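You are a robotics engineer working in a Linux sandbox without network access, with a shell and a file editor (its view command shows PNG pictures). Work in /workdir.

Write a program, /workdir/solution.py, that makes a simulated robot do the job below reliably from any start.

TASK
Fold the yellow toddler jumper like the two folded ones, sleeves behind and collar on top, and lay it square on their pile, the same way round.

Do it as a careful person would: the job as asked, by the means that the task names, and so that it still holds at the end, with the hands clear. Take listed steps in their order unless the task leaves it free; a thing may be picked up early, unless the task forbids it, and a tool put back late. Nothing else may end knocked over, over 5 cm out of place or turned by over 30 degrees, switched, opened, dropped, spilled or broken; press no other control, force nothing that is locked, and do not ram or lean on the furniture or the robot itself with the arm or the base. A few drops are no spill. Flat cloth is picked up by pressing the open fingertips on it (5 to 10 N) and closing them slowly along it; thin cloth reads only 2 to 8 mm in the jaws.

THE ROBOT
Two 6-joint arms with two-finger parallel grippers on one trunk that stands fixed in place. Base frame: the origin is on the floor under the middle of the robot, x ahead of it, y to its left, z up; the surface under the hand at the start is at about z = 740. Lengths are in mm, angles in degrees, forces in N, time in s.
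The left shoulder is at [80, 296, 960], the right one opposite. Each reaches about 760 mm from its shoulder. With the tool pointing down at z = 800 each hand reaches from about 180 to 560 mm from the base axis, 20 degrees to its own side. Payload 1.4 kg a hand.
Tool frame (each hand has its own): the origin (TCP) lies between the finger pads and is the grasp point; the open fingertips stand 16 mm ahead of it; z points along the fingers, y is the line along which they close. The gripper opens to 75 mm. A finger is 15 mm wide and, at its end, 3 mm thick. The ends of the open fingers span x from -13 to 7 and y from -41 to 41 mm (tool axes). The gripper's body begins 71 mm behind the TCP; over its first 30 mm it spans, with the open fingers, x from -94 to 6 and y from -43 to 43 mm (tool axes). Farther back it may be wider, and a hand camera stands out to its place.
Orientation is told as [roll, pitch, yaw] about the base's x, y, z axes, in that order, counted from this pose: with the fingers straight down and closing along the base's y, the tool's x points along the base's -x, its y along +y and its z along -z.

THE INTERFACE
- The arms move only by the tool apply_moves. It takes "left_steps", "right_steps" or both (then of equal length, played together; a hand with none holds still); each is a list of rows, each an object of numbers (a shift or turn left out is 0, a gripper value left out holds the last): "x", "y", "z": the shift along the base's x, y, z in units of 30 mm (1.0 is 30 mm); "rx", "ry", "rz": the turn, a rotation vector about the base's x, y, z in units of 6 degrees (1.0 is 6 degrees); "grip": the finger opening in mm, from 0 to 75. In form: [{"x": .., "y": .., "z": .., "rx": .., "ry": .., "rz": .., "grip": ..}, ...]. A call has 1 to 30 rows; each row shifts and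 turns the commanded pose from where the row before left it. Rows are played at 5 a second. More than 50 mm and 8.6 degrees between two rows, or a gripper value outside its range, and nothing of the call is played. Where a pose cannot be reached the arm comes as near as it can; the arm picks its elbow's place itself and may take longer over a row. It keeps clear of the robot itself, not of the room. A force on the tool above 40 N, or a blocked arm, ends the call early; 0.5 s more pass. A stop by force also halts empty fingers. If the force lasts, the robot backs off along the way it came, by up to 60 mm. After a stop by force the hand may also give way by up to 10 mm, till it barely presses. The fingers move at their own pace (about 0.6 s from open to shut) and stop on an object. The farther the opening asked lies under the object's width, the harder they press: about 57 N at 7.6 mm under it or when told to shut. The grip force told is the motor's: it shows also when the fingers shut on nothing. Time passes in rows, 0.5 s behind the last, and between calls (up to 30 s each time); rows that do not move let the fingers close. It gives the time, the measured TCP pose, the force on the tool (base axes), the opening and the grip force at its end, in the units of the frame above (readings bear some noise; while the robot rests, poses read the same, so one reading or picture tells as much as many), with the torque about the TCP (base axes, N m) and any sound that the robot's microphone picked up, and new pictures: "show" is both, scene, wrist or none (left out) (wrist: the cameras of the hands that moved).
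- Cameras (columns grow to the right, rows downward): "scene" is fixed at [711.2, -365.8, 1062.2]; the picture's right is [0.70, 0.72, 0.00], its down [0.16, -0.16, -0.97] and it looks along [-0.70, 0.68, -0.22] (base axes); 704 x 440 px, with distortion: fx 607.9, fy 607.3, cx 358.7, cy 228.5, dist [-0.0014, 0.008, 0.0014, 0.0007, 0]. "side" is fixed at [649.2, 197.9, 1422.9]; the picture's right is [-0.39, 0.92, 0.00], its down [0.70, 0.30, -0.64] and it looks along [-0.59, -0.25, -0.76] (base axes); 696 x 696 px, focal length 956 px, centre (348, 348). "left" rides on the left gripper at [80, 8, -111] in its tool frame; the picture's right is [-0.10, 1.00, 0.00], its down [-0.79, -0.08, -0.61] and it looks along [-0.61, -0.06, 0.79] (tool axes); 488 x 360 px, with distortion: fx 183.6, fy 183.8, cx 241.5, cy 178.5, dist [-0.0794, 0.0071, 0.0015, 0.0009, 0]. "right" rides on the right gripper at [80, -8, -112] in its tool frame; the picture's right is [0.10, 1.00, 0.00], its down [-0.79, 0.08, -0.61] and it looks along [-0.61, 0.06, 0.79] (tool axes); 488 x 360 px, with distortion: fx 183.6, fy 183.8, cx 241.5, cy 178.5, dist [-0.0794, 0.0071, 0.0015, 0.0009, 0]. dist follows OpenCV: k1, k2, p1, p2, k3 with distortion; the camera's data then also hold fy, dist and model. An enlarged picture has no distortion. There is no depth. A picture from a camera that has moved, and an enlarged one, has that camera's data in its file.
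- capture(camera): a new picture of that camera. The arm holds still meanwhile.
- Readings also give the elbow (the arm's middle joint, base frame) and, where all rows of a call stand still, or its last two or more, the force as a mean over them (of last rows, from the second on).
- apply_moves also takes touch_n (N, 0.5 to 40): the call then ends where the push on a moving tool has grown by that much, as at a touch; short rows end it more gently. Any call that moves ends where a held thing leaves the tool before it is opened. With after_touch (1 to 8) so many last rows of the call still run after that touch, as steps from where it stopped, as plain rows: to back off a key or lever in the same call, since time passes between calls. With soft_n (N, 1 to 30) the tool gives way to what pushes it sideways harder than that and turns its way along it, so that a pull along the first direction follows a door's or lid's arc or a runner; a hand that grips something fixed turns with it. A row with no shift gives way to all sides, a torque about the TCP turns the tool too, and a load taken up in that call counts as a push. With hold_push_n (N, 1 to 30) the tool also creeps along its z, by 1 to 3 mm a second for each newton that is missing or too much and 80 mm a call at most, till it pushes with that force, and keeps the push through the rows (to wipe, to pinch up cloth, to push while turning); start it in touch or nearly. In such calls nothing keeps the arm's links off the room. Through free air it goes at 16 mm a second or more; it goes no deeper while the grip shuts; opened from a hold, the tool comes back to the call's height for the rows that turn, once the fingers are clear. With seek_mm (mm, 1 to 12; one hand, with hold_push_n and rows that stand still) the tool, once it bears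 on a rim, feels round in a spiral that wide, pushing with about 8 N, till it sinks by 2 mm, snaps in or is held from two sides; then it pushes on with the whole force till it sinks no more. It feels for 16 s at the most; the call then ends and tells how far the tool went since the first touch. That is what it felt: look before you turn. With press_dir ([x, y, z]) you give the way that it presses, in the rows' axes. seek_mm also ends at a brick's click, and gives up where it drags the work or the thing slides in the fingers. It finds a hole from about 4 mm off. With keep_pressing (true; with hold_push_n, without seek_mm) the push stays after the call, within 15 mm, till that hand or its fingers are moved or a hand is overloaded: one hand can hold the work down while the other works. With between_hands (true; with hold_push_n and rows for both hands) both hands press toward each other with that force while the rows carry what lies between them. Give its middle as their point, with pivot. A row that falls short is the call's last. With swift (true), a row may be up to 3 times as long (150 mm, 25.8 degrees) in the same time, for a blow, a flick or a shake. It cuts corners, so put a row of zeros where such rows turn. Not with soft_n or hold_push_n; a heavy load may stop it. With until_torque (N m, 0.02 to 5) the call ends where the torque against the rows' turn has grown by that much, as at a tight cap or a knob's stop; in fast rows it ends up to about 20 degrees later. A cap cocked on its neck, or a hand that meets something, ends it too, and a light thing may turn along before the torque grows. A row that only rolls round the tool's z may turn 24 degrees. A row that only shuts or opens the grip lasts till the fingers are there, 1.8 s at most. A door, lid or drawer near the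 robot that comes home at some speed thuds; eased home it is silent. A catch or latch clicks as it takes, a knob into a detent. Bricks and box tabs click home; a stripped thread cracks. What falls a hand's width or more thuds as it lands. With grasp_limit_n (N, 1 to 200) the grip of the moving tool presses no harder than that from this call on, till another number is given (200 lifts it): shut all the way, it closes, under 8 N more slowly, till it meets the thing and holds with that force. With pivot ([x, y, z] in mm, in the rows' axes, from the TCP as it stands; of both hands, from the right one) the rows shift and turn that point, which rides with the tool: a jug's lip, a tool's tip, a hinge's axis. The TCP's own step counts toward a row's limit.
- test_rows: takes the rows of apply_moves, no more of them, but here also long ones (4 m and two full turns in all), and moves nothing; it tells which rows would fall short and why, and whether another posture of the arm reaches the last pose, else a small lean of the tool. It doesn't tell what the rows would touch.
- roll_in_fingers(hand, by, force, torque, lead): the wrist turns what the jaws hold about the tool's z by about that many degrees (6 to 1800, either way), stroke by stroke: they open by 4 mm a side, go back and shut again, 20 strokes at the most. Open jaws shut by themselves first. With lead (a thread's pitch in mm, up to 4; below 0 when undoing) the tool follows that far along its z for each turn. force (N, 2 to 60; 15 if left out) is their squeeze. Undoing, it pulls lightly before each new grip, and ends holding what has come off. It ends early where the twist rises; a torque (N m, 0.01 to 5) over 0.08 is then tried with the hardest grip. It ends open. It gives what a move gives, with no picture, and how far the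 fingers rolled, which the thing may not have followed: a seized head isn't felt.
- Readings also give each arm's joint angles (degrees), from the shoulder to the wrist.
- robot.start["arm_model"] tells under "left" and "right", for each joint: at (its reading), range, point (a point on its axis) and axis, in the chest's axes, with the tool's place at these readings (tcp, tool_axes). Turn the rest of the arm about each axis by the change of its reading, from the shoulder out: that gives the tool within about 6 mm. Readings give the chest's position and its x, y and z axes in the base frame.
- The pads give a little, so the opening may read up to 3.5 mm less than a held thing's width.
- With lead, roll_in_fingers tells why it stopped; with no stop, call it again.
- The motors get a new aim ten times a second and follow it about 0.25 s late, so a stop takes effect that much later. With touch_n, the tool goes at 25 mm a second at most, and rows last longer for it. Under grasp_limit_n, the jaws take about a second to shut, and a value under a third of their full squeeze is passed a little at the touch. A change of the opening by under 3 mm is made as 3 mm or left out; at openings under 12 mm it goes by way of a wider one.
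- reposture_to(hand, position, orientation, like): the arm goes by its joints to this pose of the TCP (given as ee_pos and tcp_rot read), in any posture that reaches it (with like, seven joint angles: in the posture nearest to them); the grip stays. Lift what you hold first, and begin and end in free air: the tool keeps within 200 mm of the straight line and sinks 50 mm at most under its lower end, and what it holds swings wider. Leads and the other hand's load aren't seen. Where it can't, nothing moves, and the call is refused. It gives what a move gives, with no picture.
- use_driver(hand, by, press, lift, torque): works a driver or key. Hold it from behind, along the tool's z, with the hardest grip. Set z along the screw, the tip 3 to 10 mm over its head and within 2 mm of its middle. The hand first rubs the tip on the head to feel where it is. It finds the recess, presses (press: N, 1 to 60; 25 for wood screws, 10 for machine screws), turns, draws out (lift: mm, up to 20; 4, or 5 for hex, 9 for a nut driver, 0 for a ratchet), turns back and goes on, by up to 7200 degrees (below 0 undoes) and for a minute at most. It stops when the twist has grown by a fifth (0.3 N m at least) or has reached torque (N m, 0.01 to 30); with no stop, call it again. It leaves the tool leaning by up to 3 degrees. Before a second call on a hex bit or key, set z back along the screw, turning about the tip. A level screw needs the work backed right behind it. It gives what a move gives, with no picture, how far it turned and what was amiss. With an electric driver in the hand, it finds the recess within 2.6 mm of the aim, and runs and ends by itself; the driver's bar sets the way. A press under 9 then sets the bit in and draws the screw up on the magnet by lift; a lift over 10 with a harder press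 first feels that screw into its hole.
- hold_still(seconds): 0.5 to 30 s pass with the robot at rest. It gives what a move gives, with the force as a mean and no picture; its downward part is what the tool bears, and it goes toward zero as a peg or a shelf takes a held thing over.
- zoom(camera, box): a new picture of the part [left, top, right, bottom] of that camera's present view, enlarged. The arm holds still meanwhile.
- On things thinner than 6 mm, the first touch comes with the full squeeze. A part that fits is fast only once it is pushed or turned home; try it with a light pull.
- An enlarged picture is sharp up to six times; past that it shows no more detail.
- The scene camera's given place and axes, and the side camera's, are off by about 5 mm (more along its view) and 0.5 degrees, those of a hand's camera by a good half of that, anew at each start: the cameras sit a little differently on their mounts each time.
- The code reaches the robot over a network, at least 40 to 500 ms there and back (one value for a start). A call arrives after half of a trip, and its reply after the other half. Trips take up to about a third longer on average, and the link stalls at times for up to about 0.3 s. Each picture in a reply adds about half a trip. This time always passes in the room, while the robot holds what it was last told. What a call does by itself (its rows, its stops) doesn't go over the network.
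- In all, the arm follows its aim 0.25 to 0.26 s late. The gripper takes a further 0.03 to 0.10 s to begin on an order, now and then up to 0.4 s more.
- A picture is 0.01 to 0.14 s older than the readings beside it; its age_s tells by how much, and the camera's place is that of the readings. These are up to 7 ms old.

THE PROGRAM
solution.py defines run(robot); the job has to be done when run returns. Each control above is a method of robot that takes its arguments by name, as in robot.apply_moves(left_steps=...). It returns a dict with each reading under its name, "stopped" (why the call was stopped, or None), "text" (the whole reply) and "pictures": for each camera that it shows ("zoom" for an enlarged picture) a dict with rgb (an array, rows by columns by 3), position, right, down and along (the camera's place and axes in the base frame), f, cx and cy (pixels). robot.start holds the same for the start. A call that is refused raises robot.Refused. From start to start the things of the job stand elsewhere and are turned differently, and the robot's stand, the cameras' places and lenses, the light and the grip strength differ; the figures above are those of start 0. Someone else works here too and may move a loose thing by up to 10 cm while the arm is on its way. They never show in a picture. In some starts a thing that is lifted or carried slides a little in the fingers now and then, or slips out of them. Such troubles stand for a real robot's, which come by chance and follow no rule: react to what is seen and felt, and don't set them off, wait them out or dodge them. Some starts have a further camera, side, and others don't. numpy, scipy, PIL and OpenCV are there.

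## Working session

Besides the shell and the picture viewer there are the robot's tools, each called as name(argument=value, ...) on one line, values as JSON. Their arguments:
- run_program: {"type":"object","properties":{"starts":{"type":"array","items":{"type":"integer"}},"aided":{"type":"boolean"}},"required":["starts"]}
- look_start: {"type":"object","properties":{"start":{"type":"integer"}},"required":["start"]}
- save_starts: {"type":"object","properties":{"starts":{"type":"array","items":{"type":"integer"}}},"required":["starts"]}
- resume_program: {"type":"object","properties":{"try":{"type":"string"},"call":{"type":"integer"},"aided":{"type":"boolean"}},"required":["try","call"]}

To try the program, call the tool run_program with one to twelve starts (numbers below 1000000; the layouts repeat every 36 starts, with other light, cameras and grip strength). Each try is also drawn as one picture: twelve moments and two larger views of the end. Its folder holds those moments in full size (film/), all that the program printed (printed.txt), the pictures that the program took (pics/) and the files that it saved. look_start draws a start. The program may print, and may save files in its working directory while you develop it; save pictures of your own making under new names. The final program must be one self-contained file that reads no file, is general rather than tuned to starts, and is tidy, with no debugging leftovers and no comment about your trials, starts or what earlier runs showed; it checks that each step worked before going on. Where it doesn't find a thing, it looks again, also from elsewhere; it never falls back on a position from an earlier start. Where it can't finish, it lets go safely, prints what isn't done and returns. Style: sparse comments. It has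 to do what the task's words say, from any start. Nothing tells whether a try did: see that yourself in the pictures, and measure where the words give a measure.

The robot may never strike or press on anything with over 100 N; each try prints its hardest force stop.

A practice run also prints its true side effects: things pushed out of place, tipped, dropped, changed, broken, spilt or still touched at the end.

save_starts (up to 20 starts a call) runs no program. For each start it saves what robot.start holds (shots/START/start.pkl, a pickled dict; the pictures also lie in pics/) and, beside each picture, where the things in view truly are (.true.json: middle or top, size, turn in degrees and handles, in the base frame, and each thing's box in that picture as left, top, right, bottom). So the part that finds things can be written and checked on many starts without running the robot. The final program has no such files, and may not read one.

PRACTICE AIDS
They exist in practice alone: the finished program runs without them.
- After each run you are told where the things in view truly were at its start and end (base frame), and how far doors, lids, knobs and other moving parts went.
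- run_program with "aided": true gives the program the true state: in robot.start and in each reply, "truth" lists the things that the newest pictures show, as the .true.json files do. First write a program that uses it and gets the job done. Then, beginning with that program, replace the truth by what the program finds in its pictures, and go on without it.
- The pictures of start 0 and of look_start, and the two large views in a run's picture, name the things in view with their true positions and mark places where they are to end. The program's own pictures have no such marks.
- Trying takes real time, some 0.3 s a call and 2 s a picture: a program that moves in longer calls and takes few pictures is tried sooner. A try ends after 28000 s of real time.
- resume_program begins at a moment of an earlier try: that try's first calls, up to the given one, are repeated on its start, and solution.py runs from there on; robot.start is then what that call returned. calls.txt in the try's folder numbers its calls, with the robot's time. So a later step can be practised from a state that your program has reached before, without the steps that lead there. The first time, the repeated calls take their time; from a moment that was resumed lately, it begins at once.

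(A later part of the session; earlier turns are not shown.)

```bash
cd /workdir/dev; cat core_rig.py job.py devwrap.py vary.py
```

```text
class Stopped(Failed):
    pass


class Dropped(Stopped):
    pass


def between(a, b, k):
    return a[0] + k * (b[0] - a[0]), expm(k * logm(b[1] @ a[1].T)) @ a[1]


def apart(a, b, step, degrees):
    return max(np.linalg.norm(b[0] - a[0]) / step, np.degrees(np.linalg.norm(logm(b[1] @ a[1].T))) / degrees)


def tcp(pose):
    return pose[0] - pose[1] @ TIP, pose[1]


class Rig:
    """Turns fingertip paths into rows and keeps track of what has been commanded."""

    def __init__(self, robot):
        self.robot, self.state, self.white = robot, robot.start, {}
        chest = np.array(robot.start['chest position'], float)
        self.arms = {h: Arm(robot.start['arm_model'][h], chest) for h in SIDE}
        self.aim, self.sent = {}, {}
        self.resync(SIDE)

    def reading(self, hand):
        R = rpy(*self.state[hand + '_tcp_rot'])
        return np.array(self.state[hand + '_ee_pos'], float) + R @ TIP, R

    def pose(self, hand):
        read = self.reading(hand)
        return between(self.arms[hand].asked(*read), read, 2)

    def resync(self, hands):
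        for h in hands:
            self.aim[h], self.sent[h] = self.pose(h), self.reading(h)

    def holds(self, hand):
        return self.state[hand + '_grip_width'] > 0.8

    def play(self, frames, show=False):
        """Plays frames of ({hand: pose}, opening or None), a row each unless that is too long."""
        rows = {h: [] for h in frames[0][0]}
        for poses, grip in frames:
            asked = {h: self.arms[h].asked(*poses[h]) for h in rows}
            count = int(max(apart(tcp(self.sent[h]), tcp(asked[h]), 48, 8.4) for h in rows)) + 1
            for h in rows:
                (p, R), (p1, R1) = tcp(self.sent[h]), tcp(asked[h])
                step = np.r_[(p1 - p) / 30, np.degrees(logm(R1 @ R.T)) / 6] / count
                row = dict(zip(('x', 'y', 'z', 'rx', 'ry', 'rz'), map(float, step)))
                rows[h] += [row if grip is None else dict(row, grip=float(grip))] * count
                self.aim[h], self.sent[h] = poses[h], asked[h]
        total = len(next(iter(rows.values())))
        for i in range(0, total, 30):
            options = {h + '_steps': r[i:i + 30] for h, r in rows.items()}
            if show and i + 30 >= total:
                options['show'] = 'wrist'
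            self.state = self.robot.apply_moves(**options)
            if self.state['stopped'] or 'out of reach' in self.state['text']:
                self.resync(rows)
                why = self.state['stopped'] or 'out of reach'
                raise (Dropped if 'left the tool' in why else Stopped)(why)

    def move(self, *stations, step=45, grip=None, show=False, lean=None):
        """Leads the hands through stations of {hand: pose}, leaning them where the reach needs it."""
        frames, last = [], self.aim
        for poses in stations:
            count = int(max(apart(last[h], poses[h], step, 7.5) for h in poses)) + 1
            for i in range(1, count + 1):
                frame = {h: between(last[h], poses[h], i / count) for h in poses}
                frames.append(({h: (p, self.arms[h].leaned(p, R, lean)) for h, (p, R) in frame.items()}, grip))
            last = poses
        self.play(frames, show)

    def look(self, *stations, grip=0):
        views = []
        for poses in stations:
            self.move(poses, grip=grip, show=True)
            views += [View(self.state, h, self.arms[h], self.white) for h in poses]
        return views

    def pinch(self, spots, opening=36, force=6):
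        """Presses the open fingertips on the cloth at {hand: pose}, closes them slowly and lifts a little."""
        def frame(lift, share, sway=0):
            poses = {}
            for h, (p, R) in spots.items():
                lowest = min((R @ vec(x, 0, 0))[2] for x in (-6, 8))
                poses[h] = self.arms[h].pressing(p + (lift - lowest) * Z + sway * R[:, 1], R, -share * force * Z)
            return poses
        self.move(raised(spots, 30), grip=opening)
        self.play([(frame(*a), opening) for a in ((15, 0), (8, 0), (3, 0), (0, 0.25), (0, 0.6), (0, 1))])
        widths = [*np.linspace(opening, 13, 7)[1:], 0, 0, 0]
        with suppress(Dropped):
            self.play([(frame(0, 1, 0.4 * (-1) ** i), w) for i, w in enumerate(widths)])
        with suppress(Dropped):
            self.play([(frame(*a), 0) for a in ((0, 0.5), (0, 0), (8, 0), (18, 0))])
        return all(self.holds(h) for h in spots)

    def let_go(self, hands, opening, away):
        """Opens the fingers and draws back; the y of away counts toward each hand's own side."""
        self.play([({h: self.aim[h] for h in hands}, opening)] * 2)
        self.move({h: (self.aim[h][0] + away * (1, SIDE[h], 1), self.aim[h][1]) for h in hands}, step=30)


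def raised(poses, height):
    return {h: (p + height * Z, R) for h, (p, R) in poses.items()}


def pair(frame, s, w, height, pitch=0, yaw=0, tilt=0):
    """Mirrored poses of both hands; yaw takes their cameras outward, tilt takes their bodies away from the robot."""
    return {h: (frame.at(s, g * w, height), turn(Z, frame.yaw) @ turn(Y, tilt) @ rpy(0, pitch, -g * yaw))
            for h, g in SIDE.items()}


SHOULDER = vec(60, 135)    # about which a sleeve swings
FLIP = dict(half=120, twist=35, far=690, end=285, tilt=0)
SPREAD = dict(back=35, slack=8, lift=55)
ELBOW = dict(s0=178, w0=255, s1=145, w1=-55)
HALF = dict(w=70, inset=12, over=13, drag=30, yaw=80)
CARRY = dict(depth=28, tilt=55)


def top_edge(w):
    """How far below the collar's top the shoulder line runs at this distance from the middle."""
    return np.interp(w, OUTLINE[:15, 1], OUTLINE[:15, 0])


def side_edge(s):
    return np.interp(s, OUTLINE[18:23, 0], OUTLINE[18:23, 1])


class Box:
    """The rectangle that fits a patch of the grid best; its frame starts in the middle of the near edge."""

    def __init__(self, mask):
        points = GRID[mask]
        corners = cv2.boxPoints(cv2.minAreaRect(points.astype(np.float32)))
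        dx, dy = corners[1] - corners[0]
        yaw = (np.degrees(np.arctan2(dy, dx)) + 45) % 90 - 45
        rim = rim_of(mask)

        def misses(p):
            own = Lie(*p[:3]).own(rim)
            return softened(np.max(abs(own) - p[3:] / 2, axis=1), 3)
        p = least_squares(misses, np.r_[points.mean(0), yaw, 3.46 * Lie(0, 0, yaw).own(points).std(0)]).x
        self.middle, self.yaw, self.length, self.width = p[:2], p[2], p[3] + CELL, p[4] + CELL
        self.frame = Lie(*Lie(*p[:3]).at(-self.length / 2, 0)[:2], self.yaw)
        self.sticks_out = np.max(abs(Lie(*p[:3]).own(rim)) - p[3:] / 2)

    def __str__(self):
        return 'middle %s yaw %.1f size %.0f x %.0f out %.0f' % (self.middle.round(), self.yaw, self.length, self.width, self.sticks_out)


class Job(Rig):
    def park(self, hand):
        return {hand: (vec(330, SIDE[hand] * 310, 930), rpy(0, 0, 0))}

    def survey(self, y):
        line = Lie(0, y, 0)
        return self.look(pair(line, 330, 125, 205), pair(line, 480, 125, 205))

    def find_jumper(self):
        points = GRID[top_view(self.survey(0), 'jumper', 2)]
        line = Lie(0, points[:, 1].mean(), 0)
        views = self.look(pair(line, 500, 140, 125, -30, 50), pair(line, 420, 230, 170, 0, 55),
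                          pair(line, 450, 130, 195), pair(line, 320, 160, 220))
        points = GRID[top_view(views, 'jumper', 2)]
        lie = fit_lie(edge_points(views), Lie(*points.mean(0) + (185, 0), 180))
        lie, miss = calibrate(views, lie, list(self.arms.values()))
        note('jumper', lie.numbers.round(1), 'miss %.1f' % miss, [np.degrees(a.errors[:6]).round(1) for a in self.arms.values()])
        return lie, views

    def find_pile(self, near):
        x, y = near
        views = self.look(*[{'right': (vec(x + dx, y + dy, TABLE + 240), rpy(0, 0, 0))} for dx, dy in ((10, 70), (130, -50))])
        box = Box(top_view(views, 'pile', 42))
        note('pile', box)
        return box

    def turn_over(self, lie, y):
        """Lifts the jumper by its shoulders and lays it down toward the robot, on its face."""
        w, twist, far, end, tilt = (FLIP[k] for k in ('half', 'twist', 'far', 'end', 'tilt'))
        s = top_edge(w) + 13
        for attempt in range(4):
            spots = pair(lie, s, w, 1, -38, 65)
            spots = {h: (p, self.arms[h].leaned(p, R, -Y)) for h, (p, R) in spots.items()}
            views = self.look(raised(spots, 70), grip=36)
            seen = fit_lie(edge_points(views), lie)
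            note('hover', (seen.numbers - lie.numbers).round(1))
            if self.pinch(spots, force=6 + attempt):
                break
            self.let_go(SIDE, 36, vec(0, 0, 30))
        else:
            raise Failed('the shoulders could not be picked up')
        x0, y0 = lie.at(s, 0)[:2]
        at = lambda x, k, height, yaw, pitch=-40, tilt=0: pair(Lie(0, y0 + k * (y - y0), 0), x, w, height, pitch, yaw, tilt)
        yaw = 65 + twist
        self.move(at(x0 - 5, 0, 90, 65 + 0.4 * twist), at(x0 - 35, 0.1, 210, yaw), at(x0 - 25, 0.4, 310, yaw),
                  at(far - 50, 1, 400, yaw), at(far, 1, 385, yaw), step=35, lean=-Y)
        self.move(at(far, 1, 360, yaw), at(far - 40, 1, 325, yaw), at(far - 130, 1, 270, yaw), at(end + 160, 1, 175, yaw),
                  at(end + 80, 1, 85, 75 + twist / 2, -33, tilt / 2), at(end + 20, 1, 30, 88, -25, tilt), at(end, 1, 12, 88, -25, tilt),
                  step=25, lean=-Y)
        self.let_go(SIDE, 30, vec(-9, 0, 60))
        return Lie(end - s, y, 0)

    def sleeve_end(self, cells, lie, g):
        """A place to pinch near the end of a sleeve, as (s, w), and how far the sleeve reaches."""
        own = lie.own(cells) * (1, g)
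        own = own[own[:, 1] > side_edge(own[:, 0]) + 8]
        far = np.linalg.norm(own - SHOULDER, axis=1)
        reach = np.percentile(far, 98)
        spot = own[abs(far - reach + SPREAD['back']) < 10].mean(0)
        return vec(spot[0], max(spot[1], side_edge(spot[0]) + 22)), reach

    def spread_sleeves(self, lie):
        for attempt in range(3):
            views = self.survey(lie.origin[1])
            mask = top_view(views, 'jumper', 4)
            lie = fit_lie(rim_of(mask), lie, (10, 4))
            ends = {h: self.sleeve_end(GRID[mask], lie, g) for h, g in SIDE.items()}
            angles = {h: np.degrees(np.arctan2(*(spot - SHOULDER)[::-1])) for h, (spot, _) in ends.items()}
            note('face down', lie.numbers.round(), {h: (ends[h][0].round(), round(ends[h][1]), round(angles[h])) for h in SIDE})
            hands = [h for h in SIDE if abs(angles[h] - 47) > 9 or ends[h][1] < 240]
            if not hands or attempt == 2:
                return lie

            def pose(h, k, height):
                angle = angles[h] + k * (47 - angles[h])
                radius = np.linalg.norm(ends[h][0] - SHOULDER) + k * SPREAD['slack']
                s, w = SHOULDER + np.sqrt(radius ** 2 - height ** 2) * vec(np.cos(np.radians(angle)), np.sin(np.radians(angle)))
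                return lie.at(s, SIDE[h] * w, height), rpy(0, 0, lie.yaw + SIDE[h] * angle)
            spots = {h: pose(h, 0, 1) for h in hands}
            self.move({**self.park('left'), **self.park('right'), **raised(spots, 90)}, grip=36)
            self.pinch(spots)
            lift = SPREAD['lift']
            self.move(*[{h: pose(h, k, z) for h in hands} for k, z in ((0.1, lift), (0.5, lift), (0.85, lift * 0.7), (1, 10))], step=20)
            self.let_go(hands, 36, vec(0, 0, 90))

    def fold_sleeve(self, lie, hand):
        """Takes a sleeve at the elbow and lays it across the back, which folds that side in."""
        g, R = SIDE[hand], rpy(0, 0, lie.yaw)
        s0, w0, s1, w1 = (ELBOW[k] for k in ('s0', 'w0', 's1', 'w1'))
        spot = {hand: (lie.at(s0, g * w0, 1), R)}
        self.move({**self.park('left'), **self.park('right'), **raised(spot, 100)}, grip=36)
        for attempt in range(3):
            if self.pinch(spot, force=6 + attempt):
                break
            self.let_go([hand], 36, vec(0, 0, 20))
        else:
            raise Failed('a sleeve could not be picked up')
        r, way = (w0 - w1) / 2, []
        for angle, k in ((25, 0.96), (55, 0.92), (90, 0.9), (125, 0.94), (155, 0.98), (174, 1)):
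            u = (1 - k * np.cos(np.radians(angle))) / 2
            way.append({hand: (lie.at(s0 + (s1 - s0) * u, g * (w0 - 2 * r * u), 6 + r * k * np.sin(np.radians(angle))), R)})
        self.move(*way, step=30)
        self.let_go([hand], 40, vec(0, 0, 90))

    def fold_in_half(self, lie):
        """Lays the shoulders on the hem, so that the collar comes up on top."""
        mask = top_view(self.survey(lie.origin[1]), 'jumper', 10)
        box = Box(mask)
        own = box.frame.own(GRID[mask])
        w = HALF['w']
        near = np.mean([own[abs(own[:, 1] - g * w) < 8, 0].min() for g in SIDE.values()])
        hem = np.median([own[abs(own[:, 1] - v) < 4, 0].max() for v in range(-60, 61, 10)])
        note('strip', box, 'near %.0f hem %.0f' % (near, hem))
        s0 = near + HALF['inset']
        s1 = hem - HALF['inset'] - top_edge(w) + HALF['over']
        spots = pair(box.frame, s0, w, 1, -33, 88)
        self.move(pair(box.frame, s0 + 40, 110, 120, -25, 70), grip=36)
        for attempt in range(3):
            if self.pinch(spots, force=7 + attempt):
                break
            self.let_go(SIDE, 36, vec(0, 0, 20))
        else:
            raise Failed('the shoulders could not be picked up')
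        r, way = (s1 - s0) / 2, []
        for angle, k in ((25, 0.95), (55, 0.88), (90, 0.88), (125, 0.92), (155, 0.97), (180, 1)):
            u = angle / 180
            way.append(pair(box.frame, s0 + r - r * k * np.cos(np.radians(angle)), w, 8 + 20 * u + r * k * np.sin(np.radians(angle)),
                            -33 - 7 * u, 88 + (HALF['yaw'] - 88) * u))
        self.move(*way, step=25, lean=-Y)
        self.let_go(SIDE, 30, vec(0, 25, 70))
        return box.frame.at(hem - 90, 0)[:2]

    def find_packet(self, near):
        line = Lie(0, near[1], 0)
        views = self.look(pair(line, near[0] - 10, 110, 220), pair(line, near[0] + 60, 110, 160, -15, 45))
        box = Box(top_view(views, 'jumper', 18))
        note('packet', box)
        return box

    def lay_on_pile(self, packet, pile):
        """Slides a finger under the fold, carries the jumper hanging from it and lays it on the pile."""
        arm, tilt, depth = self.arms['right'], CARRY['tilt'], CARRY['depth']
        skew = 22

        def at(frame, s, height, tilt, opening=0):
            R = turn(Z, frame.yaw + skew) @ turn(Y, -tilt) @ rpy(0, 0, -90)
            return frame.at(s, 0, height) + opening / 2 * R[:, 1] * np.sign(R[2, 1]), R
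        right = lambda *a: {'right': at(*a)}
        f = packet.frame
        self.move({**self.park('left'), **right(f, -35, 110, tilt - 15, 75)}, grip=75)
        self.move(right(f, -20, 25, tilt, 75))
        self.play([({'right': arm.pressing(*at(f, -20, z, tilt, 75), -force * Z)}, 75)
                   for z, force in ((12, 0), (4, 0), (-1, 1), (-2, 3), (-2, 4))])
        p, R = self.pose('right')
        floor = (p - 37.5 * R[:, 1] * np.sign(R[2, 1]))[2] - TABLE
        note('floor %.1f' % floor)
        self.play([(right(f, -20, floor + 5, tilt, 75), 75), (right(f, -19, floor + 5, tilt, 75), 75)])
        self.play([(right(f, s, floor + 4, tilt, 75), 75) for s in np.linspace(-14, depth, 8)], show=True)
        self.play([(right(f, depth, floor + 7 - w / 25, tilt, w), w) for w in (66, 57, 48, 39, 30, 21, 13, 0, 0)])
        note('clamp', self.state['right_grip_width'])
        self.move(right(f, depth + 10, 50, tilt), right(f, depth + 70, 140, tilt - 8), right(f, depth + 70, 250, 40), step=25, show=True)
        g = Lie(*Lie(*pile.middle, pile.yaw).at(-packet.length / 2, 0)[:2], pile.yaw)
        self.move(right(g, depth + 150, 260, 40), step=30, show=True)
        self.move(right(g, depth + 110, 190, 40), right(g, depth + 50, 120, 47), right(g, depth, 61, tilt), step=15, show=True)
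        self.play([(right(g, depth - w / 5, 58, tilt, w), w) for w in (20, 40, 60)])
        self.move(right(g, depth - 50, 58, tilt, 60), step=10)
        self.move(right(g, depth - 45, 150, 20, 60))

    def check_pile(self, pile):
        x, y = pile.middle
        views = self.look(*[{'right': (vec(x + dx, y + dy, TABLE + 250), rpy(0, 0, 0))} for dx, dy in ((10, 70), (130, -50))])
        box = Box(top_view(views, 'jumper', 68))
        note('on pile', box, 'off', (box.middle - pile.middle).round())

    def do(self):
        lie, views = self.find_jumper()
        pile = GRID[top_view(views, 'pile', 45)].mean(0)
        lie = self.turn_over(lie, np.clip(pile[1] + 480, -60, 20))
        lie = self.spread_sleeves(lie)
        for hand in SIDE:
            self.fold_sleeve(lie, hand)
        packet = self.find_packet(self.fold_in_half(lie))
        self.move(self.park('left'))
        pile = self.find_pile(pile)
        self.lay_on_pile(packet, pile)
        self.check_pile(pile)


import pickle, time, sys, traceback
SHOT_TAGS = ('turn_over', 'fold_in_half', 'lay_on_pile', 'fold_sleeve', 'spread_sleeves')
class Proxy:
    """Development only: records every call."""
    def __init__(s, robot):
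        s.r, s.start, s.log, s.Refused = robot, robot.start, [], getattr(robot, 'Refused', Exception)
        s.f = open('log.txt', 'w'); s.t0 = time.time(); s.rig = None; s.notes = []
    def say(s, *a):
        print(*a, file=s.f, flush=True)
    def where(s):
        f, names = sys._getframe(), []
        while f:
            if isinstance(f.f_locals.get('self'), Rig) and f.f_code.co_name[0] != '<': names.append(f.f_code.co_name)
            f = f.f_back
        return [n for n in names[::-1] if n not in ('do', 'play', 'move')] or ['do']
    def __getattr__(s, name):
        def call(**kw):
            path = s.where(); tag = '/'.join(path)
            if hasattr(s.r, 'fake'): s.r.path = path
            res = getattr(s.r, name)(**kw)
            s.log.append((tag, dict(res), {h: a.errors.copy() for h, a in s.rig.arms.items()}))
            s.say('#%d' % len(s.log), tag, name, 't=%s' % res.get('clock'), 'real %.0f' % (time.time() - s.t0), res.get('stopped') or '')
            if name == 'apply_moves':
                for h in SIDE:
                    if h + '_steps' in kw:
                        R = rpy(*res[h + '_tcp_rot']); p = np.array(res[h + '_ee_pos']) + R @ TIP
                        s.say('   ', h[0], len(kw[h + '_steps']), 'tip', p.round(1), res[h + '_tcp_rot'], 'err', (p - s.rig.sent[h][0]).round(1), 'F', res[h + '_ft_force'], 'w', res[h + '_grip_width'], res[h + '_grasp_force'])
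                for l in res['text'].split('\n'):
                    if not l.startswith(('clock', 'left_', 'right_', 'chest', 'left joints', 'right joints', 'stopped')): s.say('    |', l[:300])
                rows = kw.get('left_steps') or kw.get('right_steps')
                if path[-1] in SHOT_TAGS and 'grip' not in rows[0] and len(rows) > 3:
                    for cam in ('scene', 'side'):
                        try: s.capture(camera=cam)
                        except s.Refused: pass
            return res
        return call
    def save(s):
        pickle.dump((s.start, s.log), open('log.pkl', 'wb'))

def note(*a):
    PROXY.say('NOTE', *a)

SCENES = {0: 711.2, 1: 642.3, 2: 608.5, 3: 141.8, 4: 494.3, 5: 115.1, 6: -108.7, 7: 718.9, 8: 383.6, 9: 40.8, 10: 153.7, 11: 551.3, 12: 687.3, 13: 462.9, 14: -75.1, 15: 298.0, 16: 764.2, 17: 732.0, 18: -42.6, 19: 800.8, 20: -16.2, 21: 793.6, 22: 762.4, 23: 409.5, 24: 203.9, 25: 34.7, 26: 201.6, 27: -261.1, 28: 739.7, 29: 713.3, 30: 709.6, 31: -131.7, 32: 337.0, 33: 248.3, 34: 130.2, 35: -43.2}
def run(robot):
    global PROXY
    PROXY = robot = Proxy(robot)
    job = robot.rig = Job(robot)
    x = robot.start['pictures']['scene']['position'][0]
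    start = min(SCENES, key=lambda k: abs(SCENES[k] - x))
    vary(start if abs(SCENES[start] - x) < 0.2 else None)
    try:
        job.do()
    except Exception as e:
        tb = traceback.extract_tb(e.__traceback__)
        note('FAILED', repr(e)[:150], [(t.name, t.lineno) for t in tb[1:]])
        print('FAILED', len(robot.log), repr(e)[:90], [t.name for t in tb[2:]])
    finally:
        robot.save()

def vary(start):
    if start is None: return
    k = start % 12
    FLIP.update(half=(110, 125)[k % 2], twist=(25, 40)[k // 2 % 2], tilt=(0, -15, 0)[k // 4], far=(690, 690, 720)[k // 4])
    HALF.update(w=(70, 78, 62)[k % 3])
    note('variant', FLIP, HALF)
```

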